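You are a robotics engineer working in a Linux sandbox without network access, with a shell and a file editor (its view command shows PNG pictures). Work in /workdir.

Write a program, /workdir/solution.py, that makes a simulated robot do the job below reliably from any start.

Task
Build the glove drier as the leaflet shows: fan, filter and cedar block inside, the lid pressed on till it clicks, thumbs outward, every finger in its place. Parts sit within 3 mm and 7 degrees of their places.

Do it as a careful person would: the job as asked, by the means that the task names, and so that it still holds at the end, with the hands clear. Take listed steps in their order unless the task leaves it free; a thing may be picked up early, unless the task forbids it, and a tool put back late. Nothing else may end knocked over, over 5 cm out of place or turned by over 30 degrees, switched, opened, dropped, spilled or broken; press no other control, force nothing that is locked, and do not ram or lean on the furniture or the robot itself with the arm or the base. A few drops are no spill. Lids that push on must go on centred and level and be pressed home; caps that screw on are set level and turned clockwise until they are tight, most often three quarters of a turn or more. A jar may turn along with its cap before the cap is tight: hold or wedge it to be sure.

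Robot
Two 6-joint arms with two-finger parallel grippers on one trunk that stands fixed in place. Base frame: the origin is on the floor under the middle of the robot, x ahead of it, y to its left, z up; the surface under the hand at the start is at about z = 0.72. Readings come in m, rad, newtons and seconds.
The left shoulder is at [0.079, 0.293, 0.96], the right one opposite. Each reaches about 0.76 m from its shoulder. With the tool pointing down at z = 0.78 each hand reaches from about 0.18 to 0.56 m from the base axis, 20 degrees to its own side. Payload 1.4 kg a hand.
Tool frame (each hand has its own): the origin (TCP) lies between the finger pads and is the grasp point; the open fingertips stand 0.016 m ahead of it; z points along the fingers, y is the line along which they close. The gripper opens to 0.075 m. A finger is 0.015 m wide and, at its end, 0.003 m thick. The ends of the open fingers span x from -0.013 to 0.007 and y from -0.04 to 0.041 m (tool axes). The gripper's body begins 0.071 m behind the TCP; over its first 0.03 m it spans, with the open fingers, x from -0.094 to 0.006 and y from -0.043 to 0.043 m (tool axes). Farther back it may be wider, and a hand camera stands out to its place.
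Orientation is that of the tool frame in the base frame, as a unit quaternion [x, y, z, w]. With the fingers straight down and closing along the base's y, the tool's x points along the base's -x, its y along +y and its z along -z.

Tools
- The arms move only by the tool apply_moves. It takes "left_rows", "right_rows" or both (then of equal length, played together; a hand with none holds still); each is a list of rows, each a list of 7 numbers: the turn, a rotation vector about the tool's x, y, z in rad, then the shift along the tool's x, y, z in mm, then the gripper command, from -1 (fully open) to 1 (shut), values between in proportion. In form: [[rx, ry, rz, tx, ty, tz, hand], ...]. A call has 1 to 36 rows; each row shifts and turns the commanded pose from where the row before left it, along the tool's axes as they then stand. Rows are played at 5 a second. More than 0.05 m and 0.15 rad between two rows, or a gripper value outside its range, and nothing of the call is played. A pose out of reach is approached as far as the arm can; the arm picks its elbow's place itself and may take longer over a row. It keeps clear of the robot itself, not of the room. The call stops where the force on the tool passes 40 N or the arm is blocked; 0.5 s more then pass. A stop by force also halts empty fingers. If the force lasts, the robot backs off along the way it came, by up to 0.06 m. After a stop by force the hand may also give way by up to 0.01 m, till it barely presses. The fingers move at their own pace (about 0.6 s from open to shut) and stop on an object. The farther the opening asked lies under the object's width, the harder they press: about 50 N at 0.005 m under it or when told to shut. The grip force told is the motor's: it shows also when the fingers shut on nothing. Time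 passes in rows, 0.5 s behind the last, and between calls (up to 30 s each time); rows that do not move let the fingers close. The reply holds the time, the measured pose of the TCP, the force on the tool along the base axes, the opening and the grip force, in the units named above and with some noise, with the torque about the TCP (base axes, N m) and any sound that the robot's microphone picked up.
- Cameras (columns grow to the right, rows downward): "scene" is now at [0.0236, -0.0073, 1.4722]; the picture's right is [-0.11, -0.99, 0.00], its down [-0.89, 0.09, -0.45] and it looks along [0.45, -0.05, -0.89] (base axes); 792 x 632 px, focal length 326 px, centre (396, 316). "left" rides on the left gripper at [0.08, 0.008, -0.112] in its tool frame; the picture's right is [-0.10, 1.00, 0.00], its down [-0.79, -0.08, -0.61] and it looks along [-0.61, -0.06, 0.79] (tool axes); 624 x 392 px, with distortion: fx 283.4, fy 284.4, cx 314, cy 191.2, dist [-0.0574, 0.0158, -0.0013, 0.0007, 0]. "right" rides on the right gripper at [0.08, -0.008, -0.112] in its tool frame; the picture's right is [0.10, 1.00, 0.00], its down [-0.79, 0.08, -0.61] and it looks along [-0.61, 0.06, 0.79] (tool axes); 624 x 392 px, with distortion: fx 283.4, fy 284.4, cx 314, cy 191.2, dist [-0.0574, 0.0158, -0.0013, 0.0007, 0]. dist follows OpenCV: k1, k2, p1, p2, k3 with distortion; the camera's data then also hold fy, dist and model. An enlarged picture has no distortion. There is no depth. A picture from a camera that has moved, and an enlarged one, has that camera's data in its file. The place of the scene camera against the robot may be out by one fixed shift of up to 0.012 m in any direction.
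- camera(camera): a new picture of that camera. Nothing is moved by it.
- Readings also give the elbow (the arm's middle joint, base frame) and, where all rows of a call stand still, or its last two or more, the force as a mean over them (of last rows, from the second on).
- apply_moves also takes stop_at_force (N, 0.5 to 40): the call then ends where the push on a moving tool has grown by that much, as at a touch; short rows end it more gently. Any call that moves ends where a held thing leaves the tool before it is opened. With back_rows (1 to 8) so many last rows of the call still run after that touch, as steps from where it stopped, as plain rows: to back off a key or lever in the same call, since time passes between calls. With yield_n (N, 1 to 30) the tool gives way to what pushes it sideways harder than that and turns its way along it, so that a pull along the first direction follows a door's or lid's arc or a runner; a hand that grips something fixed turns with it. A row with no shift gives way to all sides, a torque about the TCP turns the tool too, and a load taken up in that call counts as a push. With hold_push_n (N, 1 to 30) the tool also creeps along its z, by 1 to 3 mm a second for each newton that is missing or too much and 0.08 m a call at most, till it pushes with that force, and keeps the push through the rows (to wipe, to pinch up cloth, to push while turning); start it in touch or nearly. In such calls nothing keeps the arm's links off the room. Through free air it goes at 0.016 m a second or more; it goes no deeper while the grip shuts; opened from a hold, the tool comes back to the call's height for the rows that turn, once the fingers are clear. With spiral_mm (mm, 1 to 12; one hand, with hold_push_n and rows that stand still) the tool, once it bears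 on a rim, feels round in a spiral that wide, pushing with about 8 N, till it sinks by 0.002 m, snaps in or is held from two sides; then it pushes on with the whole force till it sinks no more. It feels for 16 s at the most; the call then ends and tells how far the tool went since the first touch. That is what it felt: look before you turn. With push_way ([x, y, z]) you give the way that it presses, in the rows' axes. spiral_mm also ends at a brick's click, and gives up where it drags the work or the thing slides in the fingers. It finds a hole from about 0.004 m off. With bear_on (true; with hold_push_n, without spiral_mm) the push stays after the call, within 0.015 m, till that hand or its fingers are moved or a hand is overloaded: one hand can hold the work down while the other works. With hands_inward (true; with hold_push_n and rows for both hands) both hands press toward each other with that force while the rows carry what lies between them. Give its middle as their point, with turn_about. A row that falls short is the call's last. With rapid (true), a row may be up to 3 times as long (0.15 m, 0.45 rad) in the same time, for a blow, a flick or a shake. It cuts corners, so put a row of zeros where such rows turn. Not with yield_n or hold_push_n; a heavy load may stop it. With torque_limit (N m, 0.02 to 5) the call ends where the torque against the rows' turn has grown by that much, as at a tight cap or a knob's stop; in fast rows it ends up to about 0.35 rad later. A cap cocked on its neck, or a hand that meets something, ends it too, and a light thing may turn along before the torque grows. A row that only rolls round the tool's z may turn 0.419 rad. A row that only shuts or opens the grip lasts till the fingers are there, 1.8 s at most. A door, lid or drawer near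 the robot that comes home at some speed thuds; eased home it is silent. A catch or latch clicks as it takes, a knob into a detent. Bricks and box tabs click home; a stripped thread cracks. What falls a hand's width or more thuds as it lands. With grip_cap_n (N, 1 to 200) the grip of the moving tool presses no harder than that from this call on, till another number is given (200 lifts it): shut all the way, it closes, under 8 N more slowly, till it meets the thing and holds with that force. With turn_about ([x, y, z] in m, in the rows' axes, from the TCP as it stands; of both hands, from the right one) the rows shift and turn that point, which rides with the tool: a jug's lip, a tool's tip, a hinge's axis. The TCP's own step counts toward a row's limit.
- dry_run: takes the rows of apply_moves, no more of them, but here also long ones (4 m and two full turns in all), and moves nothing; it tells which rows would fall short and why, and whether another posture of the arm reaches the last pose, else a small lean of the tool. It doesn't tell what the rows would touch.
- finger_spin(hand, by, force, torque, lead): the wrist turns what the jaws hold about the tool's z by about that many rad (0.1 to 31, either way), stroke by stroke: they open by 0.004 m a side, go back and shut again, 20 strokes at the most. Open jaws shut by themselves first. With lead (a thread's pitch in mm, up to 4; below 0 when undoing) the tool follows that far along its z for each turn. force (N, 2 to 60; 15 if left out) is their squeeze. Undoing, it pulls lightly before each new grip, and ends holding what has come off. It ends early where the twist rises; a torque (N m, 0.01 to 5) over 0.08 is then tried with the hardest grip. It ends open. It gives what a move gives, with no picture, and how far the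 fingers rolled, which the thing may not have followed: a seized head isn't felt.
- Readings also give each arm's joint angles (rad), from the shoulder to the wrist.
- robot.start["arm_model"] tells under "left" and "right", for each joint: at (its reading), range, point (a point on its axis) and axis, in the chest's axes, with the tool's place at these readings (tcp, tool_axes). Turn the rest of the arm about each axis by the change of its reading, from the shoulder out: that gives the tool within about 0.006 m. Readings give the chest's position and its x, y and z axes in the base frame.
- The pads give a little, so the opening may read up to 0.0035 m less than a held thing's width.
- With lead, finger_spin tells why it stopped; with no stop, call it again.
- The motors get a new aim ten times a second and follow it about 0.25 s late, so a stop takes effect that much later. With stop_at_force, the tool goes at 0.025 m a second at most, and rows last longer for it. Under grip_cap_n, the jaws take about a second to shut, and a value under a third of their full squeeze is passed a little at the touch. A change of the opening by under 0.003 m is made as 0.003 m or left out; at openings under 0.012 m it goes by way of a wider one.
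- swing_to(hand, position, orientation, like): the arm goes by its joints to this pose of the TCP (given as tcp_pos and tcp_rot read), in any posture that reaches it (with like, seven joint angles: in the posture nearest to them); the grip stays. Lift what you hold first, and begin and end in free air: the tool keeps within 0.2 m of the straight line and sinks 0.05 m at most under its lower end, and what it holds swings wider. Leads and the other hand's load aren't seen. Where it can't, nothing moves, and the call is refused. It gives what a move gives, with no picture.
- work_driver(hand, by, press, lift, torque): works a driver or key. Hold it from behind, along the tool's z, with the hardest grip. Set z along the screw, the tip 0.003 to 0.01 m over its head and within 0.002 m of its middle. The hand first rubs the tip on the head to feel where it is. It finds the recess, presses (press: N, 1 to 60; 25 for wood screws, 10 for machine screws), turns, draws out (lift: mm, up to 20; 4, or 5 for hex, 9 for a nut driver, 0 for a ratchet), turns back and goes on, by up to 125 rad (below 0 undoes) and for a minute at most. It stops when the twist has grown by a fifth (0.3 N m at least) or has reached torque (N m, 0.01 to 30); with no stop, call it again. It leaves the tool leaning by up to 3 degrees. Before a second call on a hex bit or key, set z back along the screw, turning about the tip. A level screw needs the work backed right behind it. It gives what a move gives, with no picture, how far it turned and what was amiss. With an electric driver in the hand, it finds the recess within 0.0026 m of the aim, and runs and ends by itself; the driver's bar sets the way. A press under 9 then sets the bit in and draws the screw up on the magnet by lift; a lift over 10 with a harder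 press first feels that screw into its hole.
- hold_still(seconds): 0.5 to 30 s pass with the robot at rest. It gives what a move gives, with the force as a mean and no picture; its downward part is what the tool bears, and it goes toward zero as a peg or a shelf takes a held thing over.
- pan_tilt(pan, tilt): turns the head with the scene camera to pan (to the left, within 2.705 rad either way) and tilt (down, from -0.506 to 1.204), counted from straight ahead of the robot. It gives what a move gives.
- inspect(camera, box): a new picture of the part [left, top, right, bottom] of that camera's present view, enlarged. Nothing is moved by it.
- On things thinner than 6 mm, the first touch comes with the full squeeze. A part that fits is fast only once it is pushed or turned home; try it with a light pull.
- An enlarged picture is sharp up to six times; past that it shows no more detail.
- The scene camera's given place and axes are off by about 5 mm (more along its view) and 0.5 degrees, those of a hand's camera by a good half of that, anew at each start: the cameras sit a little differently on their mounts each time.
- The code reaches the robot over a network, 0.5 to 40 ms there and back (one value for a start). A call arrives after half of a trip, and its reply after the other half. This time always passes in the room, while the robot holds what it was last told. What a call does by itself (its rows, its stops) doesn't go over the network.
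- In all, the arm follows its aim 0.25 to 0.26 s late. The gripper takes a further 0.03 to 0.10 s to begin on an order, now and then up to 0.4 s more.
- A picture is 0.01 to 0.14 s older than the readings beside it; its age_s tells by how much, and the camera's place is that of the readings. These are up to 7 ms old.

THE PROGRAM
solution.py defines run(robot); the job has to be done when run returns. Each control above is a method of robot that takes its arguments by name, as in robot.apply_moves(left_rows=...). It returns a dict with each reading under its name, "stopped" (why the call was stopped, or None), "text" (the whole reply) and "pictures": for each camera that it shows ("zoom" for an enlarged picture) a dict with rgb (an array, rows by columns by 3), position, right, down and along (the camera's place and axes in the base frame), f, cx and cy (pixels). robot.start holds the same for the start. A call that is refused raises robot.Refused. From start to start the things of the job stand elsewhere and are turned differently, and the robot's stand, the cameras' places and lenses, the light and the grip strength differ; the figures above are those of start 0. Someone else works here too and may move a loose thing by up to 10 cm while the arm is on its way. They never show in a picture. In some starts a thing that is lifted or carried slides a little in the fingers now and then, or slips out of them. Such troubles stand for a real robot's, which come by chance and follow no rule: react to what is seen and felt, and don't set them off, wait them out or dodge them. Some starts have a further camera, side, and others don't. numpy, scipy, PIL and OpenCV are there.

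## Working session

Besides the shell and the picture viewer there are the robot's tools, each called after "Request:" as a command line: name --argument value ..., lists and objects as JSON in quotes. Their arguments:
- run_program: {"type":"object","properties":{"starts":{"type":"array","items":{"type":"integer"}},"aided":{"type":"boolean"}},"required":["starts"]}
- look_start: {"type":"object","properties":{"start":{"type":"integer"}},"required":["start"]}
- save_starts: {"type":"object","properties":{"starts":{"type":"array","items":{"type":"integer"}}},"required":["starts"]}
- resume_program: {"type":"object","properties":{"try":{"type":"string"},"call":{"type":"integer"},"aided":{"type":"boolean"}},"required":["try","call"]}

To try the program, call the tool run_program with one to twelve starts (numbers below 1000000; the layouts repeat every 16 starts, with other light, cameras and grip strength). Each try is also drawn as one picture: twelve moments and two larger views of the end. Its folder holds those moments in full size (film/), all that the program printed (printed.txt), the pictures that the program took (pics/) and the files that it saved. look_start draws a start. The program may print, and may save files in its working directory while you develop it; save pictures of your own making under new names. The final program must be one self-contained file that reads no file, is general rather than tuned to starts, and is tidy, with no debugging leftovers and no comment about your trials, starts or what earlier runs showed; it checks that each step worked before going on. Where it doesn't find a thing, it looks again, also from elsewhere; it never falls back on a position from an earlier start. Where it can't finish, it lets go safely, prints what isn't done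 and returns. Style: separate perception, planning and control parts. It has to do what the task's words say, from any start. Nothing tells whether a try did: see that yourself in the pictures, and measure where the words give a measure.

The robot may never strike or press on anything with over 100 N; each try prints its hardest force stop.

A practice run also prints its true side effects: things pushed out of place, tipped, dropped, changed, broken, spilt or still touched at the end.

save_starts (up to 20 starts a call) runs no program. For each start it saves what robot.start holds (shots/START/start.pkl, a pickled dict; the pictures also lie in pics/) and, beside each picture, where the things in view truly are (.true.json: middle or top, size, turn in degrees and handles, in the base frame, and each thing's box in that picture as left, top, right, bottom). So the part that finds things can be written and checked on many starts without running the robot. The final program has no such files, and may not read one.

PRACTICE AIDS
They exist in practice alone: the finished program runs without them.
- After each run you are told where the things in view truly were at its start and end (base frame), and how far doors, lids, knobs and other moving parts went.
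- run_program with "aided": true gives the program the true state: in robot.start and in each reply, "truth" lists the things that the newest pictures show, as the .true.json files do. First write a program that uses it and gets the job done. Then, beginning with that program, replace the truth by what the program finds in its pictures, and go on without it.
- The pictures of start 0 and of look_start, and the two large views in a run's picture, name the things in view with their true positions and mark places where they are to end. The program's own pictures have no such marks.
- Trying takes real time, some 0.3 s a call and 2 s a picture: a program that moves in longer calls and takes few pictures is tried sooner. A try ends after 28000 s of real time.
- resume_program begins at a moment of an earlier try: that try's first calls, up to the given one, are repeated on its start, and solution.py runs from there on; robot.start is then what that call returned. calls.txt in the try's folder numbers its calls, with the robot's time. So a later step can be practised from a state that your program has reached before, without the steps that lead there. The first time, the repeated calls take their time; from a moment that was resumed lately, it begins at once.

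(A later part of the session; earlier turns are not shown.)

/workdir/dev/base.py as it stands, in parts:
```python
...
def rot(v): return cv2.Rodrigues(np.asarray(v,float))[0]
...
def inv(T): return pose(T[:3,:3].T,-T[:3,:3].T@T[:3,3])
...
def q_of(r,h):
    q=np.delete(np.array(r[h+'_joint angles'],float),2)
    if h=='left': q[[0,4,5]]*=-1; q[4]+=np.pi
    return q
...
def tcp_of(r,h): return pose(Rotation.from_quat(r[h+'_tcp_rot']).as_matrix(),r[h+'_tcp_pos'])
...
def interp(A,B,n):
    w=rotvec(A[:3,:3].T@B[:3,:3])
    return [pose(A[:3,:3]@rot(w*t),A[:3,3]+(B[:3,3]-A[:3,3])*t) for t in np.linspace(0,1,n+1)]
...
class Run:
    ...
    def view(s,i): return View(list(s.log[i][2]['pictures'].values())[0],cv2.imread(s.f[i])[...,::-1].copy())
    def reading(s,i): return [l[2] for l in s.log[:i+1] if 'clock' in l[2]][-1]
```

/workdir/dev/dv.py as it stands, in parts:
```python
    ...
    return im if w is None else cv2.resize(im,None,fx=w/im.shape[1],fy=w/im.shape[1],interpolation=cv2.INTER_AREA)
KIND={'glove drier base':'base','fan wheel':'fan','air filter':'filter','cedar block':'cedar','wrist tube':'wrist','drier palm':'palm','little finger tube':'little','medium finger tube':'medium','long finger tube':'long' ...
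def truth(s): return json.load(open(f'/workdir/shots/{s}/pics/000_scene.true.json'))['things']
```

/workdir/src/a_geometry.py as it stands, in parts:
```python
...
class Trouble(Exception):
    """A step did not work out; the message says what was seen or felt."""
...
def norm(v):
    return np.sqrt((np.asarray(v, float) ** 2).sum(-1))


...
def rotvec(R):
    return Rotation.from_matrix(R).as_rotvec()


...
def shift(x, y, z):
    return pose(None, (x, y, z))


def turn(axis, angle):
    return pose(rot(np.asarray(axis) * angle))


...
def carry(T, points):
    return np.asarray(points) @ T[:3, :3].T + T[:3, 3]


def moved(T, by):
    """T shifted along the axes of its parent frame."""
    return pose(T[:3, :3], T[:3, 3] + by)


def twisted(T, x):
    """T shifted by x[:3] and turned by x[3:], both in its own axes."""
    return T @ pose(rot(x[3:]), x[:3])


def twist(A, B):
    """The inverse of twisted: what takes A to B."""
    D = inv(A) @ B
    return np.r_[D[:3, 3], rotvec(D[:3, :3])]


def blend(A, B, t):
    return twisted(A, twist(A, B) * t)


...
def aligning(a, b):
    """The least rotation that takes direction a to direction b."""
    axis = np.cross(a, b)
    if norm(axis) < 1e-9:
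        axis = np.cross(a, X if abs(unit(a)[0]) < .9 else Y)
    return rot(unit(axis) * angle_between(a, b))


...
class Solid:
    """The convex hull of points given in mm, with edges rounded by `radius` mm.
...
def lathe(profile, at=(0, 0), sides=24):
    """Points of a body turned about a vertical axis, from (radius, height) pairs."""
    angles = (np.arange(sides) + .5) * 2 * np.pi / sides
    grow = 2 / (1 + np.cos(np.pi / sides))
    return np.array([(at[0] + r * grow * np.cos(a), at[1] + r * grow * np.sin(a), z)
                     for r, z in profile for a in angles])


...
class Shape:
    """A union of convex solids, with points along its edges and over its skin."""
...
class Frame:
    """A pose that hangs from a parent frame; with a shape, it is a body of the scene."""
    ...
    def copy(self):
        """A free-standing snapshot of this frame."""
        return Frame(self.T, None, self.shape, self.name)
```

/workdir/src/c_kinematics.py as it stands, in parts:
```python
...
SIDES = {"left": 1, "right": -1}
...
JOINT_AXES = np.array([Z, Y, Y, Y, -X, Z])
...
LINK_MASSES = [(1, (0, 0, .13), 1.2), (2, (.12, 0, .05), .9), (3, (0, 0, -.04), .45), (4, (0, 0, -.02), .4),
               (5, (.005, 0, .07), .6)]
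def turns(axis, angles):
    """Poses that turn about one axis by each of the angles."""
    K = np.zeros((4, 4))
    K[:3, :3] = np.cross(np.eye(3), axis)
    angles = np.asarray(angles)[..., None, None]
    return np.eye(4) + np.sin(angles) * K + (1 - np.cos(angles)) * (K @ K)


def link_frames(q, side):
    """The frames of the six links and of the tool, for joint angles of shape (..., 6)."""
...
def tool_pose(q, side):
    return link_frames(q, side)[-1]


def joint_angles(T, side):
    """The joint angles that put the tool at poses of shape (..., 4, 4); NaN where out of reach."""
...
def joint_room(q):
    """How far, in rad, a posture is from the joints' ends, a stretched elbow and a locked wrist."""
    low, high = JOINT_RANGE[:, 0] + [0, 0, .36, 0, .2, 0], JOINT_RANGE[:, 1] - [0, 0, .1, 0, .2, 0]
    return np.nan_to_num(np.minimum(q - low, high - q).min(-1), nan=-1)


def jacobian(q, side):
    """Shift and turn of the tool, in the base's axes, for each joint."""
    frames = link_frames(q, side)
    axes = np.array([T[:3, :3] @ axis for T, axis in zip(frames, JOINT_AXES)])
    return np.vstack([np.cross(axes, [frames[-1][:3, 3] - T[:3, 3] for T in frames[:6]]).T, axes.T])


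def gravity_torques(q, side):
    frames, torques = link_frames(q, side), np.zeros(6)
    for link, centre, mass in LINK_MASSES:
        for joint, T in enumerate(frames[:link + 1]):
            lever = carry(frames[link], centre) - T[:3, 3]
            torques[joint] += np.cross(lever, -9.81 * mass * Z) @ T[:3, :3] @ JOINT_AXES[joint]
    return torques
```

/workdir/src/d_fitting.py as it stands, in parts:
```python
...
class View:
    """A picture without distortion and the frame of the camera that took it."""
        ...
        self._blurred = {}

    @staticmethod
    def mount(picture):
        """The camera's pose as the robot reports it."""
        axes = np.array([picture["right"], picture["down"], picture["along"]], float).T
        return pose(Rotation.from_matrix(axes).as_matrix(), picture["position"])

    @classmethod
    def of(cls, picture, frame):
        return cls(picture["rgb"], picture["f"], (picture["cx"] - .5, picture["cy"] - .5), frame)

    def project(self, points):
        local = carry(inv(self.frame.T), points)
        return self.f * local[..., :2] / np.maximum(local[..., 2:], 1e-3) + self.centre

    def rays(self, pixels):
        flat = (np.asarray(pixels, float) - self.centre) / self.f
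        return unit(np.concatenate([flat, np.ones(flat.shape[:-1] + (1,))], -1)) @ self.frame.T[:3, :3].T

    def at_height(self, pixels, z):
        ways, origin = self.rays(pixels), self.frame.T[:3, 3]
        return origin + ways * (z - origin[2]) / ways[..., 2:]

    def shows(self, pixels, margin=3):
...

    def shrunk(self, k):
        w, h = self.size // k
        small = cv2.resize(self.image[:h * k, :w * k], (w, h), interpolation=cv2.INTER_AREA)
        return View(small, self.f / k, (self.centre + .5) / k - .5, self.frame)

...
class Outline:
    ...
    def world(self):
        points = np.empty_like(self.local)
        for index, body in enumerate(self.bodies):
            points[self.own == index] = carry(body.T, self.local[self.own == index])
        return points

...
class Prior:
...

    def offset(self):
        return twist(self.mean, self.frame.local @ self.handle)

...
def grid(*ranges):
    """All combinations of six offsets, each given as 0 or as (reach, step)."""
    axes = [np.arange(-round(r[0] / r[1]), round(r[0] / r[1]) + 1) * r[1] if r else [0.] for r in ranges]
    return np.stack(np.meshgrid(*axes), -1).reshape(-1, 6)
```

```bash
cd /workdir && cat > src/b_models.py <<'EOF'
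# ======================================================================================
# Models: the parts, their surroundings and the gripper (sizes in mm)
# ======================================================================================

WHITE, GREY, BLACK = (228, 228, 226), (175, 175, 178), (46, 46, 48)
WOOD, FELT = (212, 180, 122), (62, 100, 72)
MAT_THICKNESS = 9 * MM
OPEN = 75 * MM


def peg(radius, low, high, at=(0, 0)):
    return lathe([(radius, low), (radius, high - 1), (radius - 1, high)], at, 16)


def spigot(x, y, low, high, at=(0, 0)):
    return np.r_[box(x, y, (low, high - 1.2)), box(x - 1.2, y - 1.2, (high - 1.2, high))] + (*at, 0)


def mat_shape():
    solids = [Solid(box((-230.3, 110), 440.3, (-9, -.1)), WOOD), Solid(box((-226.2, 105.8), 436.2, (-1, 0)), FELT)]
    for side in (1, -1):
        solids += [Solid(peg(4, 0, 10, (55, side * y)), WOOD) for y in range(195, 400, 50)]
        solids.append(Solid(spigot(8.6, 14.6, 0, 12.2, (-45, side * 300)), WOOD))
    solids += [Solid(box((-165, -125), (y - 3, y + 3), (0, 8.2)), WOOD) for y in (-362.4, -378)]
    return Shape(solids, 3 * MM)


def base_shape():
    solids = [Solid(box(51, 136, (0, 8)), WHITE, traced=False), Solid(lathe([(19, 8), (19, 12.2)], sides=32), BLACK),
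              Solid(peg(2.6, 12.2, 34.3), (120, 120, 120))]
    for s in (1, -1):
        solids += [Solid(box((s * 50.8, s * 55), 140, (0, 46)), WHITE, .6),
                   Solid(box(55, (s * 135.8, s * 140), (0, 46)), WHITE, .6),
                   Solid(box(18.5, (88 + s * 25.6, 88 + s * 28.5), (8, 16)), WHITE)]
        for t in (1, -1):
            solids += [Solid(box((t * 15.6, t * 18.5), (88 + s * 12.2, 88 + s * 25.6), (8, 16)), WHITE),
                       Solid(box((t * 43, t * 50.8), (-80 + s * 4.3, -80 + s * 8.5), (8, 35.3)), WHITE)]
    return Shape(solids, 2 * MM)


def lid_shape():
    solids = [Solid(box(55, 140, (0, 4)), GREY, .6), Solid(box(50.5, 135.5, (-7, 0)), GREY, traced=False),
              Solid(lathe([(14, 4), (14, 22.4), (12.2, 24.2)], sides=32), WHITE)]
    for y in (72, -72):
        solids += [Solid(spigot(9, 15, 4, 22, (0, y)), (150, 150, 153)),
                   Solid(box(4.9, (y - 10.9, y + 10.9), (21, 22.05)), BLACK, paint=True)]
    return Shape(solids, 2 * MM)


def wrist_shape():
    return Shape([Solid(box(15, 22, (0, 40.2)), BLACK, 4.7), Solid(spigot(9, 15, 40.2, 58), (66, 66, 68))])


def palm_shape():
    foot = box(14, 21.8, (0, 5.4))
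    solids = [Solid(np.r_[foot, box(14, 48, (31, 61))], WHITE, .6),
              Solid(np.r_[foot, box(14, (21.8, 75.2), (29.7, 37))], WHITE, .6),
              Solid(peg(4.4, 37, 54, (0, 64.2)), WHITE)]
    return Shape(solids + [Solid(peg(4.4, 61, 78, (0, y)), WHITE) for y in (-36, -12, 12, 36)])


def filter_shape():
    mesh = [Solid(box(46.9, (s * 3, s * 4.05), (3.6, 26.4)), (205, 205, 208), paint=True) for s in (1, -1)]
    return Shape([Solid(box(50.5, 4, (0, 30)), (45, 125, 200), .5)] + mesh)


def tube_shape(radius, height, colour):
    dome = [(radius * np.cos(a), height - radius * (1 - np.sin(a))) for a in np.radians([0, 18, 36, 54, 72, 86])]
    return Shape([Solid(lathe([(radius, 0)] + dome), colour)])


def finger_shape(side):
    """A finger in the tool's axes, with its pad at y = 0."""
    def cut(z, back, front, inner, outer):
        return box((back, front), (side * inner, side * outer), (z, z))

    tip, waist, root = cut(15.4, -5.7, 6.5, 0, 2.8), cut(-12, -29, 7.4, .8, 7.1), cut(-54, -62, 8.8, 2.7, 23)
    heel = np.r_[root, cut(-66, -90, 8, 2.7, 24), cut(-49, -90, -62, 2.7, 22), cut(-38, -60, -50, 2.7, 17)]
    return Shape([Solid(np.r_[tip, waist], BLACK), Solid(np.r_[waist, root], BLACK), Solid(heel, BLACK, traced=False)], MM)


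def block(x, y, z, colour=BLACK):
    """A box that only hides things or stands in the way."""
    return Shape([Solid(box(x, y, z), colour, traced=False)])


FINGERS = [finger_shape(1), finger_shape(-1)]
GRIPPER = Shape([Solid(points, BLACK, traced=False) for points in (
    box((-94, 8), 45, (-92, -66)), lathe([(31, -170), (31, -92)], (-44, 0), 12),
    np.r_[box((66, 104), 28, (-140, -96)), box((-20, 0), 20, (-135, -110))])])


class Grasp:
    """Where the tool stands in a part's axes, how wide the part is there and what speaks against it."""

    def __init__(self, T, width, cost):
        self.T, self.width, self.cost = T, width, cost


def grasps_across(axis, width, spots, angles, cost=0., down=-Z):
    """Grasps that close along `axis`, coming in at the given angles from the direction `down`."""
    grasps = []
    for spot, angle, sign in itertools.product(spots, angles, (1, -1)):
        y, z = axis * sign, rot(axis * angle * DEG) @ down
        grasps.append(Grasp(pose(np.c_[np.cross(y, z), y, z], np.array(spot) * MM), width * MM, cost))
    return grasps


def leans(most, step=7.5):
    return np.arange(-most, most + 1, step)


class Kind:
    """A sort of part.

    `order` turns about its z leave it as it was. It can rest with any of `ups` pointing upward.
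    Over the last `sinks` mm it is guided into its seat, where it takes `push` newtons to go home.
    """

    def __init__(self, name, shape, hue, order, ups, grasps=(), sinks=0, push=0, squeeze=200):
        self.name, self.shape, self.hue, self.ups, self.grasps = name, shape, hue, ups, grasps
        self.sinks, self.push, self.squeeze = sinks * MM, push, squeeze
        self.round = order > 4
        self.symmetries = np.array([turn(Z, 2 * np.pi * k / order) for k in range(order)])

    def resting(self, up, yaw, place):
        """The pose with `up` upward, in which the part's middle is over `place` and it rests at that height."""
        R = rot(Z * yaw) @ aligning(up, Z)
        low = (self.shape.corners @ R.T)[:, 2].min()
        return pose(R, np.r_[place[:2] - (R @ self.shape.centre)[:2], place[2] - low])


def tube_kind(name, radius, height, hue, colour):
    grasps = [grasp for depth, cost in ((radius + 10, 0), (radius + 5, .4))
              for grasp in grasps_across(Y, 2 * radius, [(0, 0, height - depth)], np.arange(0, 91, 7.5), cost)]
    return Kind(name, tube_shape(radius, height, colour), hue, 24, [Z, X], grasps, 17, 28)


BASE = Kind("base", base_shape(), "white", 1, [Z])
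CEDAR = Kind("cedar block", Shape([Solid(box(15, 25, (0, 24)), (180, 88, 55), 1.2)]), "red", 2, [Z, X, Y],
             grasps_across(X, 30, [(0, 0, 20)], leans(67.5)) + grasps_across(Y, 50, [(0, 0, 25.5)], leans(67.5), .3),
             8, 8)
FILTER = Kind("filter", filter_shape(), "blue", 2, [Z, Y, X],
              grasps_across(Y, 8, [(0, 0, 26)], leans(60))
              + grasps_across(Y, 8, [(30, 0, 23)], np.arange(30, 61, 7.5), 1)
              + grasps_across(Z, 30, [(25, 0, 15)], leans(60, 15), 1, -X)
              + grasps_across(Z, 30, [(25, 12, 15), (25, -12, 15)], leans(60, 15), 1, -X),
              38, 8, 20)
FAN = Kind("fan", Shape([Solid(lathe([(28, 0), (28, 24)], sides=48), BLACK)]), "black", 24, [Z, X],
           grasps_across(Y, 56, [(0, 0, 20)], np.arange(0, 68, 7.5)), 22, 8, 25)
LID = Kind("lid", lid_shape(), "grey", 2, [Z],
           [grasp for k in range(12) for grasp in grasps_across(rot(Z * k * 15 * DEG) @ Y, 28, [(0, 0, 22.5)], leans(30))],
           7, 30)
WRIST_TUBE = Kind("wrist tube", wrist_shape(), "black", 2, [Z, X, Y],
                  grasps_across(X, 30, [(0, 0, 32)], leans(67.5)) + grasps_across(Y, 44, [(0, 0, 32)], leans(67.5), .1),
                  18, 28)
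PALM = Kind("palm", palm_shape(), "white", 1, [Z, X, -X],
            grasps_across(X, 28, [(0, 0, 53)], leans(67.5)) + grasps_across(Y, 32.8, [(0, 0, 79)], leans(60), 1.5),
            18, 28)
THUMB = tube_kind("thumb", 9, 48, "orange", (235, 120, 40))
LITTLE = tube_kind("little finger", 7.5, 50, "yellow", (232, 200, 50))
MEDIUM = tube_kind("medium finger", 8, 64, "teal", (35, 160, 160))
LONG = tube_kind("long finger", 8, 75, "purple", (125, 70, 175))


class Part(Frame):
    def __init__(self, kind, T):
        super().__init__(T, None, kind.shape, kind.name)
        self.kind = kind


class Seat:
    """A place in the drier for one part of a kind, given in the axes of the part that holds it."""

    def __init__(self, name, kind, holder=None, at=(0, 0, 0), yaw=0):
        self.name, self.kind, self.holder = name, kind, holder
        self.local = pose(rot(Z * yaw), np.array(at) * MM)
        self.part = None

    @property
    def T(self):
        return self.holder.part.T @ self.local


def leaflet_steps():
    """The base's seat, and the other seats in the leaflet's order; a hand's fingers go in shortest first."""
    base = Seat("base", BASE)
    lid = Seat("lid", LID, base, (0, 0, 46))
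    steps = [Seat("cedar block", CEDAR, base, (0, 88, 8)), Seat("filter", FILTER, base, (0, -80, 8)),
             Seat("fan", FAN, base, (0, 0, 12.2)), lid]
    wrists = {"left": Seat("left wrist tube", WRIST_TUBE, lid, (0, 72, 4)),
              "right": Seat("right wrist tube", WRIST_TUBE, lid, (0, -72, 4), np.pi)}
    palms = {side: Seat(f"{side} palm", PALM, wrist, (0, 0, 40.2)) for side, wrist in wrists.items()}
    fingers = [("thumb", THUMB, 64.2, 37), ("little finger", LITTLE, -36, 61), ("ring finger", MEDIUM, -12, 61),
               ("index finger", MEDIUM, 36, 61), ("middle finger", LONG, 12, 61)]
    steps += [*wrists.values(), *palms.values()]
    steps += [Seat(f"{side} {name}", kind, palm, (0, y, z)) for side, palm in palms.items() for name, kind, y, z in fingers]
    return base, steps
EOF
python3 - <<'EOF'
import re
p='/workdir/src/c_kinematics.py'; s=open(p).read()
s=s[:s.index('def gravity_torques')]+'''def gravity_torques(q, side):
    """Rough torques of the arm's weight about its joints."""
    frames, torques = link_frames(q, side), np.zeros(q.shape)
    for link, centre, mass in LINK_MASSES:
        weight_at = (frames[link] @ np.r_[centre, 1])[..., :3]
        for joint, T in enumerate(frames[:link + 1]):
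            moment = np.cross(weight_at - T[..., :3, 3], -9.81 * mass * Z)
            torques[..., joint] += (moment * (T[..., :3, :3] @ JOINT_AXES[joint])).sum(-1)
    return torques


class Calibration:
    """Where an arm's tool truly is for given joint readings: a Kalman filter fed by the hand's camera.

    The state is in six groups of six: the arm's mount, each joint's offset, sag and backlash, the
    tool's mount, and what is left over near the present posture.
    """

    MOUNT, OFFSET, SAG, BACKLASH, TOOL, REST = (slice(6 * k, 6 * k + 6) for k in range(6))
    SPREAD = np.r_[[12 * MM] * 3, [.012] * 3, [.035] * 6, 0, .002, .002, .012, .012, .012, [.0008] * 6,
                   [1.5 * MM] * 3, [.006] * 3, [.7 * MM] * 3, [.003] * 3]
    PIVOT = shift(.4, 0, .75)

    def __init__(self, side, q):
        self.side, self.q, self.slack = side, q, np.zeros(6)
        self.x, self.P = np.zeros(36), np.diag(self.SPREAD ** 2)
        self.x[self.BACKLASH] = -.0012

    def _mount(self):
        return twisted(self.PIVOT, self.x[self.MOUNT]) @ inv(self.PIVOT)

    def _tool(self):
        return twisted(np.eye(4), self.x[self.TOOL] + self.x[self.REST])

    def _bend(self, q):
        return self.x[self.OFFSET] + self.x[self.SAG] * gravity_torques(q, self.side) + self.x[self.BACKLASH] * self.slack

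    def frames(self, q):
        """The true frames of the links and the tool, for readings of shape (..., 6)."""
        mount = self._mount()
        frames = [mount @ T for T in link_frames(q + self._bend(q), self.side)]
        return frames[:6] + [frames[6] @ self._tool()]

    def pose(self, q):
        return self.frames(q)[-1]

    def readings(self, T):
        """The joint readings at which the tool truly stands at the poses T; NaN where out of reach."""
        true = joint_angles(inv(self._mount()) @ T @ inv(self._tool()), self.side)
        return true - self._bend(true - self.x[self.OFFSET])

    def advance(self, q):
        """The joints have moved on to q."""
        step, self.q = q - self.q, q
        self.slack = np.clip(self.slack + step / .002, -1, 1)
        kept = np.ones(36)
        kept[self.REST] = np.exp(-norm(step) / .5)
        self.x *= kept
        self.P = self.P * np.outer(kept, kept) + np.diag((1 - kept ** 2 + 2e-5 * norm(step)) * self.SPREAD ** 2)

    def _slope(self):
        T = self.pose(self.q)
        to_tool = np.kron(np.eye(2), T[:3, :3].T)
        mount = np.eye(6)
        mount[:3, 3:] = np.cross(np.eye(3), T[:3, 3] - self.PIVOT[:3, 3]).T
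        J = to_tool @ jacobian(self.q + self._bend(self.q), self.side)
        return np.hstack([to_tool @ mount, J, J * gravity_torques(self.q, self.side), J * self.slack, np.eye(6), np.eye(6)])

    def covariance(self):
        """Of the tool's pose, in its own axes."""
        H = self._slope()
        return H @ self.P @ H.T

    def learn(self, T, covariance):
        """Take in the tool's pose as fitted to pictures, starting from this filter's own belief."""
        H, before = self._slope(), self.covariance()
        gain = self.P @ H.T @ np.linalg.inv(before)
        for _ in range(2):
            self.x += gain @ twist(self.pose(self.q), T)
        self.P -= gain @ (before - covariance) @ gain.T
        self.P[self.REST, self.REST] += np.diag(self.SPREAD[self.REST] ** 2) * .1
'''
open(p,'w').write(s)
EOF
cd dev && python3 - <<'EOF'
import time; t=time.time()
from dv import *
print(time.time()-t,[ (k.name,len(k.grasps)) for k in (CEDAR,FILTER,FAN,LID,WRIST_TUBE,PALM,THUMB)])
# check reading fusion against picture poses
R=B.Run(6)
def fuse(r,h,w=(1e-4,1e-3,1e-4,6e-4)):
    s=SIDES[h]; q=B.q_of(r,h); F=link_frames(q,s); J=jacobian(q,s); T=B.tcp_of(r,h)
    E=np.array([(link_frames(q+1e-4*d,s)[2][:3,3]-F[2][:3,3])/1e-4 for d in np.eye(6)]).T
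    A=np.vstack([J[:3]/w[0],J[3:]/w[1],E/w[2],np.eye(6)/w[3]]); b=np.r_[(T[:3,3]-F[6][:3,3])/w[0],rotvec(T[:3,:3]@F[6][:3,:3].T)/w[1],(r[h+'_elbow']-F[2][:3,3])/w[2],np.zeros(6)]
    return q+np.linalg.lstsq(A,b,rcond=None)[0]
for h in SIDES:
  for w in ((1e-4,1e-3,1e-4,6e-4),(1e-4,1e-3,1,6e-4),(1e-4,1e-3,1,1),(1e-4,1,1e-4,6e-4)):
    Ms=[inv(tool_pose(fuse(R.reading(i),h,w),SIDES[h]))@R.view(i).T for i in R.ids if R.log[i][1]['camera']==h and R.log[i][1].get('box')==[0,0,624,392]]
    d=np.array([twist(Ms[0],M) for M in Ms]); print(h,w,twisted(Ms[0],d.mean(0))[:3,3]*1000,(d.std(0)*1000).round(2))
print(twisted(Ms[0],d.mean(0)))
EOF
```

```text
0.5393757820129395 [('cedar block', 76), ('filter', 98), ('fan', 20), ('lid', 216), ('wrist tube', 76), ('palm', 72), ('thumb', 52)]
left (0.0001, 0.001, 0.0001, 0.0006) [  80.1137    7.6048 -111.3535] [0.26 0.26 0.21 0.82 0.88 0.74]
left (0.0001, 0.001, 1, 0.0006) [  80.0957    7.6089 -111.3449] [0.24 0.27 0.21 0.79 0.81 0.66]
left (0.0001, 0.001, 1, 1) [  80.0873    7.6232 -111.3589] [0.28 0.3  0.22 0.94 1.05 0.99]
left (0.0001, 1, 0.0001, 0.0006) [  80.1157    7.6018 -111.3499] [0.26 0.26 0.21 0.88 0.99 0.95]
right (0.0001, 0.001, 0.0001, 0.0006) [  80.2028   -7.7891 -111.182 ] [0.25 0.18 0.21 0.79 0.86 0.93]
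right (0.0001, 0.001, 1, 0.0006) [  80.1895   -7.7789 -111.1852] [0.25 0.2  0.19 0.7  0.78 0.89]
right (0.0001, 0.001, 1, 1) [  80.2138   -7.8187 -111.1777] [0.26 0.23 0.19 1.17 0.87 1.14]
right (0.0001, 1, 0.0001, 0.0006) [  80.2029   -7.7783 -111.1896] [0.26 0.18 0.21 0.83 1.06 1.02]
[[ 0.0969 -0.7868 -0.6096  0.0802]
 [ 0.9953  0.0769  0.059  -0.0078]
 [ 0.0004 -0.6124  0.7905 -0.1112]
 [ 0.      0.      0.      1.    ]]
```

```bash
cd /workdir && cat > src/f_planning.py <<'EOF'
# ======================================================================================
# Planning: grasps, regrasps and paths
# ======================================================================================

def hand_points():
    """Points over the fingers and the gripper's body, which finger each rides on, and the berth each needs."""
    points, rides = [GRIPPER.skin(15 * MM)], [0]
    for side, finger in zip((1, -1), FINGERS):
        fine, coarse = finger.skin(3 * MM), finger.skin(8 * MM)
        points.append(np.r_[fine[fine[:, 2] > -15 * MM], coarse[coarse[:, 2] <= -15 * MM]])
        rides.append(side)
    rides, points = np.repeat(rides, [len(p) for p in points]), np.vstack(points)
    return points, rides, .5 * MM + .055 * (15 * MM - points[:, 2])


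HAND_POINTS, HAND_RIDES, HAND_BERTH = hand_points()
LIMB_BALLS = [(1, np.linspace((0, 0, .16), (0, 0, UPPER_ARM), 3), .06),
              (2, np.linspace((0, 0, .03), (FOREARM[0], 0, FOREARM[1]), 7), .055),
              (3, np.linspace((0, 0, 0), (0, 0, -WRIST), 3), .05)]


class Obstacles:
    """Bodies to keep clear of, as a flat list of solids."""

    def __init__(self, bodies):
        self.planes, corners = [], []
        for body in bodies:
            T = body.T
            for solid in body.shape.bulk:
                self.planes.append(solid.planes @ inv(T))
                corners.append(carry(T, solid.corners))
        self.low, self.high = np.array([c.min(0) for c in corners]), np.array([c.max(0) for c in corners])

    def gaps(self, points, berth, enough):
        """The room that points of shape (poses, n, 3) have beyond their berth, for each pose, up to `enough`."""
        berth = np.broadcast_to(berth, points.shape[:2]).ravel()
        flat, gaps = points.reshape(-1, 3), np.full(len(berth), enough)
        low, high = flat - (berth + enough)[:, None], flat + (berth + enough)[:, None]
        for k in np.flatnonzero(((self.low < high.max(0)) & (self.high > low.min(0))).all(1)):
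            near = np.flatnonzero(low[:, 2] < self.high[k, 2])
            near = near[((low[near] < self.high[k]) & (high[near] > self.low[k])).all(1)]
            depth = (flat[near] @ self.planes[k][:, :3].T + self.planes[k][:, 3]).max(1)
            gaps[near] = np.minimum(gaps[near], depth - berth[near])
        return gaps.reshape(points.shape[:2]).min(1)

    def arm_gaps(self, arm, q, opening, enough, load=None):
        """The room left round an arm, and the points of its `load` in the tool's axes, at postures (n, 6)."""
        def placed(T, points):
            return points @ T[:, :3, :3].transpose(0, 2, 1) + T[:, None, :3, 3]

        frames = arm.model.frames(q)
        sets = [(frames[link], balls, radius) for link, balls, radius in LIMB_BALLS]
        sets.append((frames[6], HAND_POINTS + np.outer(HAND_RIDES, Y) * opening / 2, HAND_BERTH))
        if load is not None:
            sets.append((frames[6], load, 0.))
        return np.min([self.gaps(placed(T, points), berth, enough) for T, points, berth in sets], 0)


def backed_off(tool, way, distance):
    """Tool poses moved back along the fingers (way 0) or straight up (way 1)."""
    T = tool.copy()
    T[..., :3, 3] += (Z if way else -tool[..., :3, 2]) * distance
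    return T


class Visit:
    """How an arm holds a part at one place, and how it comes and goes there with open fingers."""

    STAND_OFF = 45 * MM

    def __init__(self, arm, symmetry, grasp, opening, way):
        self.arm, self.symmetry, self.grasp, self.opening, self.way = arm, symmetry, grasp, opening, way


class Station:
    """A pose at which a part is taken up or set down, with a cost for each arm, symmetry and grasp.

    The costs start from the postures alone; `examine` adds what the obstacles have to say.
    """

    def __init__(self, kind, T, arms, obstacles, rise, push=0., toll=0.):
        self.kind, self.T, self.arms, self.obstacles, self.rise = kind, T, arms, obstacles, rise
        self.tools = (T @ kind.symmetries)[:, None] @ np.array([grasp.T for grasp in kind.grasps])
        self.itself = Obstacles([Frame(T, None, kind.shape)])
        self.visits = {}
        lean = np.arccos(np.clip(-self.tools[..., 2, 2], -1, 1))
        lever = norm((self.tools[..., :3, 3] - self.tools[..., :3, :3] @ (.044, 0, .22) - T[:3, 3])[..., :2])
        cost = (lean / (50 * DEG)) ** 2 + (lever / .1) ** 2 * push / 28 + toll
        cost = cost + np.array([grasp.cost for grasp in kind.grasps]) / 2
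        self.costs = np.array([cost + self._posture_costs(arm) for arm in arms])
        self.best = self.costs.min(1)

    def _posture_costs(self, arm):
        room = np.minimum(*(joint_room(arm.model.readings(backed_off(self.tools, 1, h))) for h in (0, self.rise)))
        return np.where(room > .05, 2 * (np.maximum(.3 - room, 0) / .25) ** 2, np.inf)

    def examine(self, a, g):
        """The visit for this arm and grasp; None if looking at it has changed its cost."""
        s = self.costs[a, :, g].argmin()
        if (a, s, g) in self.visits:
            return self.visits[a, s, g]
        arm, grasp, tool = self.arms[a], self.kind.grasps[g], self.tools[s, g]
        ample, least = 6 * MM, np.inf
        lifted = arm.model.readings(np.array([backed_off(tool, 1, self.rise * k) for k in (0, .5, 1)]))
        spare = self.obstacles.arm_gaps(arm, lifted, grasp.width, ample).min()
        for way, play in itertools.product((0, 1), (9 * MM, 5 * MM, 2.5 * MM)) if spare > 0 else ():
            handicap, opening = .15 * way + (9 * MM - play) * 60, min(grasp.width + 2 * play, OPEN)
            if handicap >= least:
                continue
            q = arm.model.readings(np.array([backed_off(tool, way, Visit.STAND_OFF * k) for k in (0, .2, .45, .7, 1)]))
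            if joint_room(q).min() > .03 and self.itself.arm_gaps(arm, q, opening, ample).min() > -1 * MM:
                gap = min(spare, self.obstacles.arm_gaps(arm, q, opening, ample).min())
                if gap > 0 and handicap + 2 * (1 - gap / ample) ** 2 < least:
                    least = handicap + 2 * (1 - gap / ample) ** 2
                    self.visits[a, s, g] = Visit(arm, self.kind.symmetries[s], grasp, opening, way)
        self.costs[a, s, g] += least
        self.best[a, g] = self.costs[a, :, g].min()
        return None


REGRASP_TOLL = 3.


def cheapest_route(start, goal, between, stopovers):
    """The cost and the first leg (visit at the start, next station, visit there) of the best way to the goal."""
    stations = [start, goal] + between
    while True:
        best = np.array([station.best.ravel() for station in stations])
        out, home = (best[0] + best[2:]).min(1), (best[2:] + best[1]).min(1)
        if stopovers == 0:
            route = [0, 1]
        elif stopovers == 1:
            route = [0, 2 + (out + home).argmin(), 1]
        else:
            first, last = np.argsort(out)[:40], np.argsort(home)[:40]
            total = out[first, None] + (best[2 + first, None] + best[2 + last]).min(2) + home[last]
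            i, j = np.unravel_index(total.argmin(), total.shape)
            route = [0, 2 + first[i], 2 + last[j], 1]
        cost, visits = REGRASP_TOLL * stopovers, []
        for i, j in zip(route, route[1:]):
            k = (best[i] + best[j]).argmin()
            cost += best[i, k] + best[j, k]
            if cost == np.inf:
                return cost, None
            visits += [stations[n].examine(*np.unravel_index(k, start.best.shape)) for n in (i, j)]
        if all(visits):
            return cost, (visits[0], stations[route[1]], visits[1])


def free_spots(world, part, count=5):
    """Places on the mat, well apart, with the most room round them."""
    spots = carry(world.mat.T, grid((.16, .02), (.38, .02), 0, 0, 0, 0)[:, :3] + (-.06, 0, 0))
    spots = spots[np.abs(carry(inv(world.mat.T), spots)[:, 0] + .06) < .17 - part.shape.reach]
    things = [body for body in world.bodies() if body not in (part, world.mat, world.table)]
    room = Obstacles(things).gaps(spots[:, None] + np.outer([8, 50, 150], Z) * MM, 0., .12)
    fittings = np.vstack([s.corners for s in world.mat.shape.solids[2:]])
    room = np.minimum(room, norm(spots[:, None] - carry(world.mat.T, fittings)).min(1) + 15 * MM)
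    room -= np.abs(spots[:, 0] - .33) * .1
    chosen = []
    while len(chosen) < count and room.max() > min(part.shape.reach, 30 * MM):
        chosen.append(spots[room.argmax()])
        room[norm(spots - chosen[-1]) < .09] = 0
    return chosen


def stopover_stations(world, part, arms, obstacles):
    """Poses on the mat at which a part may be set down to be taken up another way."""
    kind, stations = part.kind, []
    for spot, up in itertools.product(free_spots(world, part), kind.ups):
        upright = up[2] == 1
        for yaw in np.arange(0, 2 * np.pi / (len(kind.symmetries) if upright else 1), 30 * DEG):
            T = kind.resting(up, yaw, spot)
            above = moved(T, 3 * MM * Z)
            skin = carry(above, kind.shape.skin(5 * MM))
            if obstacles.gaps(skin[None], np.minimum(8 * MM, skin[:, 2] - spot[2] - MM), MM)[0] > 0:
                stations.append(Station(kind, T, arms, obstacles, 20 * MM, toll=0 if upright else 1))
    return stations


def plan_transfer(world, arms, part, seat):
    """The cost of getting a part into its seat, and the first leg of that: see `cheapest_route`."""
    kind = part.kind
    obstacles = Obstacles([body for body in world.bodies() if body is not part])
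    start = Station(kind, part.T, arms, obstacles, 25 * MM)
    goal = Station(kind, seat.T, arms, obstacles, kind.sinks + 15 * MM, kind.push)
    cost, leg = cheapest_route(start, goal, [], 0)
    if cost > REGRASP_TOLL + 3 and start.best.min() < np.inf:
        between = stopover_stations(world, part, arms, obstacles)
        for stopovers in (1, 2) if between else ():
            if cost > REGRASP_TOLL * stopovers + 3 * (stopovers + 1) ** 2 - 9:
                cost, leg = min((cost, leg), cheapest_route(start, goal, between, stopovers), key=lambda r: r[0])
    return cost, leg and (leg[0], None if leg[1] is goal else leg[1].T, leg[2])


def nudged(arm, q, by):
    """A posture near q that moves the tool by about that much, keeping its attitude as far as it can."""
    goal, weight = moved(tool_pose(q, arm.side), by), np.r_[1, 1, 1, .08, .08, .08]
    for _ in range(8):
        T = tool_pose(q, arm.side)
        miss = np.r_[goal[:3, 3] - T[:3, 3], rotvec(goal[:3, :3] @ T[:3, :3].T)] * weight
        J = jacobian(q, arm.side) * weight[:, None]
        q = q + np.linalg.solve(J.T @ J + .002 * np.eye(6), J.T @ miss)
        q = np.clip(q, JOINT_RANGE[:, 0] + [.1, .1, .6, .1, .3, .1], JOINT_RANGE[:, 1] - [.1, .1, .2, .1, .3, .1])
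    return q


def timed(arm, corners, speed=1.):
    """One posture for each row along a chain of postures, with a soft start and stop."""
    dense = np.vstack([np.linspace(a, b, 12, endpoint=False) for a, b in zip(corners, corners[1:])] + [corners[-1]])
    tools = tool_pose(dense, arm.side)
    swing = norm(np.diff(tools[:, :3, :3], axis=0).reshape(-1, 9)) / np.sqrt(2)
    effort = np.max([np.abs(np.diff(dense, axis=0)).max(1) / .11, norm(np.diff(tools[:, :3, 3], axis=0)) / .035,
                     swing / .11], 0)
    clock = np.r_[0, np.cumsum(effort / speed + 1e-9)]
    ticks = np.linspace(0, clock[-1], int(clock[-1]) + 2)
    rows = np.array([np.interp(ticks, clock, joint) for joint in dense.T]).T
    rows = np.vstack([rows[:1], rows, rows[-1:], rows[-1:]])
    return (rows[:-2] + rows[1:-1] + rows[2:]) / 3


def plan_path(arm, goal, obstacles, opening, load=None):
    """Postures, one for each row, that take the arm to the goal posture well clear of everything."""
    start, ample = arm.q, 22 * MM
    ends = arm.model.pose(np.array([start, goal]))[:, :3, 3]
    end_gaps = obstacles.arm_gaps(arm, np.array([start, goal]), opening, ample, load)

    def chains():
        yield [start, goal]
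        for rise, inward in itertools.product((.0, .03, .06, .1, .15, .2), (0, .07)):
            top = max(ends[:, 2].min() + rise, min(ends[:, 2].max(), ends[:, 2].min() + .08) + rise / 2)
            yield [start] + [nudged(arm, q, (-inward * (p[0] > .3), 0, max(top - p[2], rise / 3)))
                             for q, p in zip((start, goal), ends)] + [goal]
        random = np.random.default_rng(0)
        for _ in range(60):
            yield [start] + [nudged(arm, q, random.normal((0, 0, .08), .06))
                             for q in (start, (start + goal) / 2, goal)] + [goal]

    least, best = np.inf, None
    for tries, chain in enumerate(chains()):
        path = timed(arm, chain)
        dense = np.linspace(np.vstack([start, path[:-1]]), path, 2, endpoint=False, axis=1).reshape(-1, 6)
        away = norm(arm.model.pose(dense)[:, None, :3, 3] - ends)
        wanted = np.minimum((end_gaps - 2 * MM + .25 * away).min(1), ample)
        gaps = obstacles.arm_gaps(arm, dense, opening, ample, load)
        lack = (wanted - gaps).max() if (gaps > np.minimum(wanted, 2 * MM)).all() else np.inf
        if lack < least:
            least, best = lack, path
        if least < (1 if tries < 13 else 8) * MM:
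            break
    if best is None:
        raise Trouble(f"no clear way for the {arm.name} arm")
    return best
EOF
cat > src/g_control.py <<'EOF'
# ======================================================================================
# Control: an arm with soft joints
# ======================================================================================

class Arm:
    """One arm: its readings, its commanded posture and the frames that ride on its tool.

    Each joint is a spring toward the commanded angle and comes to rest short of it by its friction,
    so the command is kept ahead by that much, and by what it takes to exert a wanted force.
    """

    STIFFNESS = np.array([78, 78, 82, 11, 11, 11.])
    FRICTION = np.array([6, 17, 14, 13, 9, 10]) * 1e-3

    def __init__(self, robot, name):
        self.robot, self.name, self.side = robot, name, SIDES[name]
        self.q = self._posture(robot.start)
        self.aim, self.bias, self.friction = self.q, np.zeros(6), self.FRICTION.copy()
        self.model = Calibration(self.side, self.q)
        self.tool = Frame()
        self.eye = Frame(inv(tool_pose(self.q, self.side)) @ View.mount(robot.start["pictures"][name]), self.tool)
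        self.fingers = [Frame(None, self.tool, shape, "finger") for shape in FINGERS]
        self.body = Frame(None, self.tool, GRIPPER, "gripper")
        self.opening, self.held = OPEN, None
        self._take(robot.start)

    @property
    def rest(self):
        """A posture beside the trunk that leaves the whole table in the scene camera's view."""
        return np.array([.45 * self.side, -.15, 1.8, 1.48, np.pi / 2, .1 * self.side])

    def hand(self):
        return self.fingers + [self.body]

    def load(self):
        """Points over what the hand holds, in the tool's axes."""
        return self.held and carry(self.held.local, self.held.shape.skin(7 * MM))

    def _as_told(self, q):
        """Joint angles in this program's sense from the robot's, or the other way round."""
        return q * [-1, 1, 1, 1, -1, -1] + [0, 0, 0, 0, np.pi, 0] if self.side > 0 else q

    def _posture(self, reply):
        """The joint angles, sharpened by the finer reading of the tool's pose."""
        q = self._as_told(np.delete(np.array(reply[self.name + "_joint angles"], float), 2))
        T, R = tool_pose(q, self.side), Rotation.from_quat(reply[self.name + "_tcp_rot"]).as_matrix()
        miss = np.r_[reply[self.name + "_tcp_pos"] - T[:3, 3], rotvec(R @ T[:3, :3].T)]
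        weight = np.r_[[6.] * 3, [.6] * 3]
        J = jacobian(q, self.side) * weight[:, None]
        return q + np.linalg.solve(J.T @ J + np.eye(6), J.T @ (miss * weight))

    def _take(self, reply):
        self.reply, self.q, self.width = reply, self._posture(reply), reply[self.name + "_width"]
        self.model.advance(self.q)
        self.tool.T = self.model.pose(self.q)
        for side, finger in zip((1, -1), self.fingers):
            finger.local = shift(0, side * self.width / 2, 0)

    def play(self, aims, **options):
        """Command the postures, one a row."""
        rows, grip = [], float(1 - 2 * self.opening / OPEN)
        poses = tool_pose(np.vstack([self.aim, aims]), self.side)
        for A, B in zip(poses, poses[1:]):
            step = twist(A, B)
            parts = int(max(norm(step[:3]) / .048, norm(step[3:]) / .145)) + 1
            between = [blend(A, B, k / parts) for k in range(parts + 1)]
            for step in map(twist, between, between[1:]):
                rows.append([*map(float, step[3:]), *map(float, step[:3] / MM), grip])
        for first in range(0, len(rows), 36):
            self._take(self.robot.apply_moves(**{self.name + "_rows": rows[first:first + 36]}, **options))
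            if self.reply["stopped"]:
                self.aim = self.q
                raise Trouble(f"the {self.name} arm was stopped: {self.reply['stopped']}")
        self.aim = aims[-1]

    def take_up_command(self):
        """Command the present posture outright, so that the command is known again."""
        T = tool_pose(self.q, self.side)
        self.aim = self.q
        self._take(self.robot.swing_to(hand=self.name, position=T[:3, 3].tolist(),
                                       orientation=Rotation.from_matrix(T[:3, :3]).as_quat().tolist(),
                                       like=np.insert(self._as_told(self.q), 2, 0).tolist()))

    def _reachable(self, aim):
        return np.clip(aim, JOINT_RANGE[:, 0] + [0, 0, .3, 0, .1, 0] + .005, JOINT_RANGE[:, 1] - .005)

    def follow(self, path, free=True):
        """Go along postures, one a row, leading each joint by its friction in the way that it turns."""
        steps = np.diff(np.vstack([self.q, path]), axis=0)
        lead, aims = self.aim - self.q - self.bias, []
        short = free and np.abs(steps.sum(0)).max() < .06
        low, high = (np.minimum(-self.friction, lead), np.maximum(self.friction, lead)) if short else (-self.friction, self.friction)
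        for q, step, coming in zip(path, steps, np.vstack([steps[1:], np.zeros(6)])):
            lead = np.clip(lead + 14 * step, low, high)
            aims.append(self._reachable(q + self.bias + lead + coming * [0, 0, 0, .4, .4, .4]))
        before = self.q
        for q in path[:-2]:
            self.model.advance(q)
        self.play(np.array(aims + aims[-1:]))
        way = np.sign(steps[-3:].sum(0))
        slid = ((self.q - before) * way > .006) & (lead * way > .95 * self.friction) & free
        surprise = np.where(slid, np.clip(self.aim - self.q - self.bias - way * self.friction, -.012, .012), 0)
        self.bias = self.bias + .4 * surprise
        self.friction = np.clip(self.friction + .08 * surprise * way, .5 * self.FRICTION, 3 * self.FRICTION)

    def posture_for(self, tool):
        q = self.model.readings(tool)
        if np.any(joint_room(q) < -.02):
            raise Trouble(f"the {self.name} arm can't reach")
        return q

    def travel(self, q, obstacles):
        """Go to a posture by a way that is clear."""
        self.follow(plan_path(self, q, obstacles, max(self.opening, self.width), self.load()))

    def glide(self, tool, pace=8 * MM, free=True):
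        """Move the tool in a straight line, by `pace` a row."""
        step = twist(self.tool.T, tool)
        count = int(max(norm(step[:3]), norm(step[3:]) * .15) / pace) + 2
        shares = np.sin(np.linspace(0, np.pi / 2, count + 1)[1:]) * .5 + np.linspace(0, 1, count + 1)[1:] * .5
        self.follow(self.posture_for(np.array([twisted(self.tool.T, step * share) for share in shares])), free)

    def miss(self, tool, point):
        """How far a point riding on the tool is from where that pose would put it, and the turn that is lacking."""
        return carry(tool, point) - carry(self.tool.T, point), rotvec(tool[:3, :3] @ self.tool.T[:3, :3].T)

    def settle(self, tool, within, point=np.zeros(3), angle=.8 * DEG, height=2 * MM, tries=5):
        """Bring a point riding on the tool to where that pose would put it, mostly by the wrist's finer joints."""
        for attempt in range(tries + 1):
            off, askew = self.miss(tool, point)
            if norm(off[:2]) < within and abs(off[2]) < height and norm(askew) < angle:
                return True
            if attempt < tries:
                J = jacobian(self.q, self.side)
                J[:3] += np.cross(J[3:].T, self.tool.T[:3, :3] @ point).T
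                weight = np.r_[2 / within, 2 / within, 2 / height, [2 / angle] * 3]
                J *= weight[:, None]
                reluctance = np.diag(np.array([.003, .003, .003, .02, .02, .02]) ** -2.) / (1 + (norm(off) / within) ** 2 / 4)
                self.follow([self.q + np.linalg.solve(J.T @ J + reluctance, J.T @ (np.r_[off, askew] * weight))])
        return False

    def bear(self, tool, force, at, moment=np.zeros(3), rows=2):
        """Aim for a pose in contact, and exert a force there at a point of the room."""
        q = self.posture_for(tool)
        wrench = np.r_[force, moment + np.cross(at - tool[:3, 3], force)]
        way = np.clip((q - self.q) / .002, -1, 1)
        aim = q + self.bias + way * self.friction + jacobian(q, self.side).T @ wrench / self.STIFFNESS
        self.play(np.linspace(self.aim, self._reachable(aim), rows + 1)[1:])

    def set_grip(self, opening, squeeze=200):
        """Open or shut the fingers and wait for them."""
        self.opening = opening
        self.play(np.array([self.aim] * 2), grip_cap_n=squeeze)
        for _ in range(4):
            before = self.width
            if abs(self.width - opening) < 1.5 * MM:
                break
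            self.play(np.array([self.aim]))
            if abs(self.width - before) < .3 * MM:
                break

    def picture(self, points=None):
        """The hand camera's whole view, or an enlarged part of it that holds the points."""
        whole = self.robot.start["pictures"][self.name]
        view = View.of(whole, self.eye)
        box = [0, 0, *view.size] if points is None else view.box_round(points, 14, 5)
        return View.of(self.robot.inspect(camera=self.name, box=[int(v) for v in box])["pictures"]["zoom"], self.eye)
EOF
python3 - <<'EOF'
p='/workdir/src/d_fitting.py'; s=open(p).read()
s=s.replace('''    def shrunk(self, k):''','''    def box_round(self, points, margin, most_zoom):
        """A part of the picture, of the same proportions, that holds the points."""
        pixels = np.clip(self.project(points), 0, self.size)
        low, high = pixels.min(0) - margin, pixels.max(0) + margin
        size = np.round(self.size * np.clip(((high - low) / self.size).max(), 1 / most_zoom, 1))
        corner = np.round(np.clip((low + high - size) / 2, 0, self.size - size))
        return [*corner, *(corner + size)]

    def shrunk(self, k):''')
s=s.replace('''    def offset(self):
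        return twist(self.mean''','''    @classmethod
    def from_covariance(cls, frame, covariance):
        """For a covariance in the frame's own axes, about its origin."""
        prior = cls(frame, *np.sqrt(np.diag(covariance)).reshape(2, 3), frame.T[:3, :3], np.zeros(3))
        prior.information = np.linalg.inv(covariance)
        return prior

    def offset(self):
        return twist(self.mean''')
open(p,'w').write(s)
EOF
```

```text
(no output)
```

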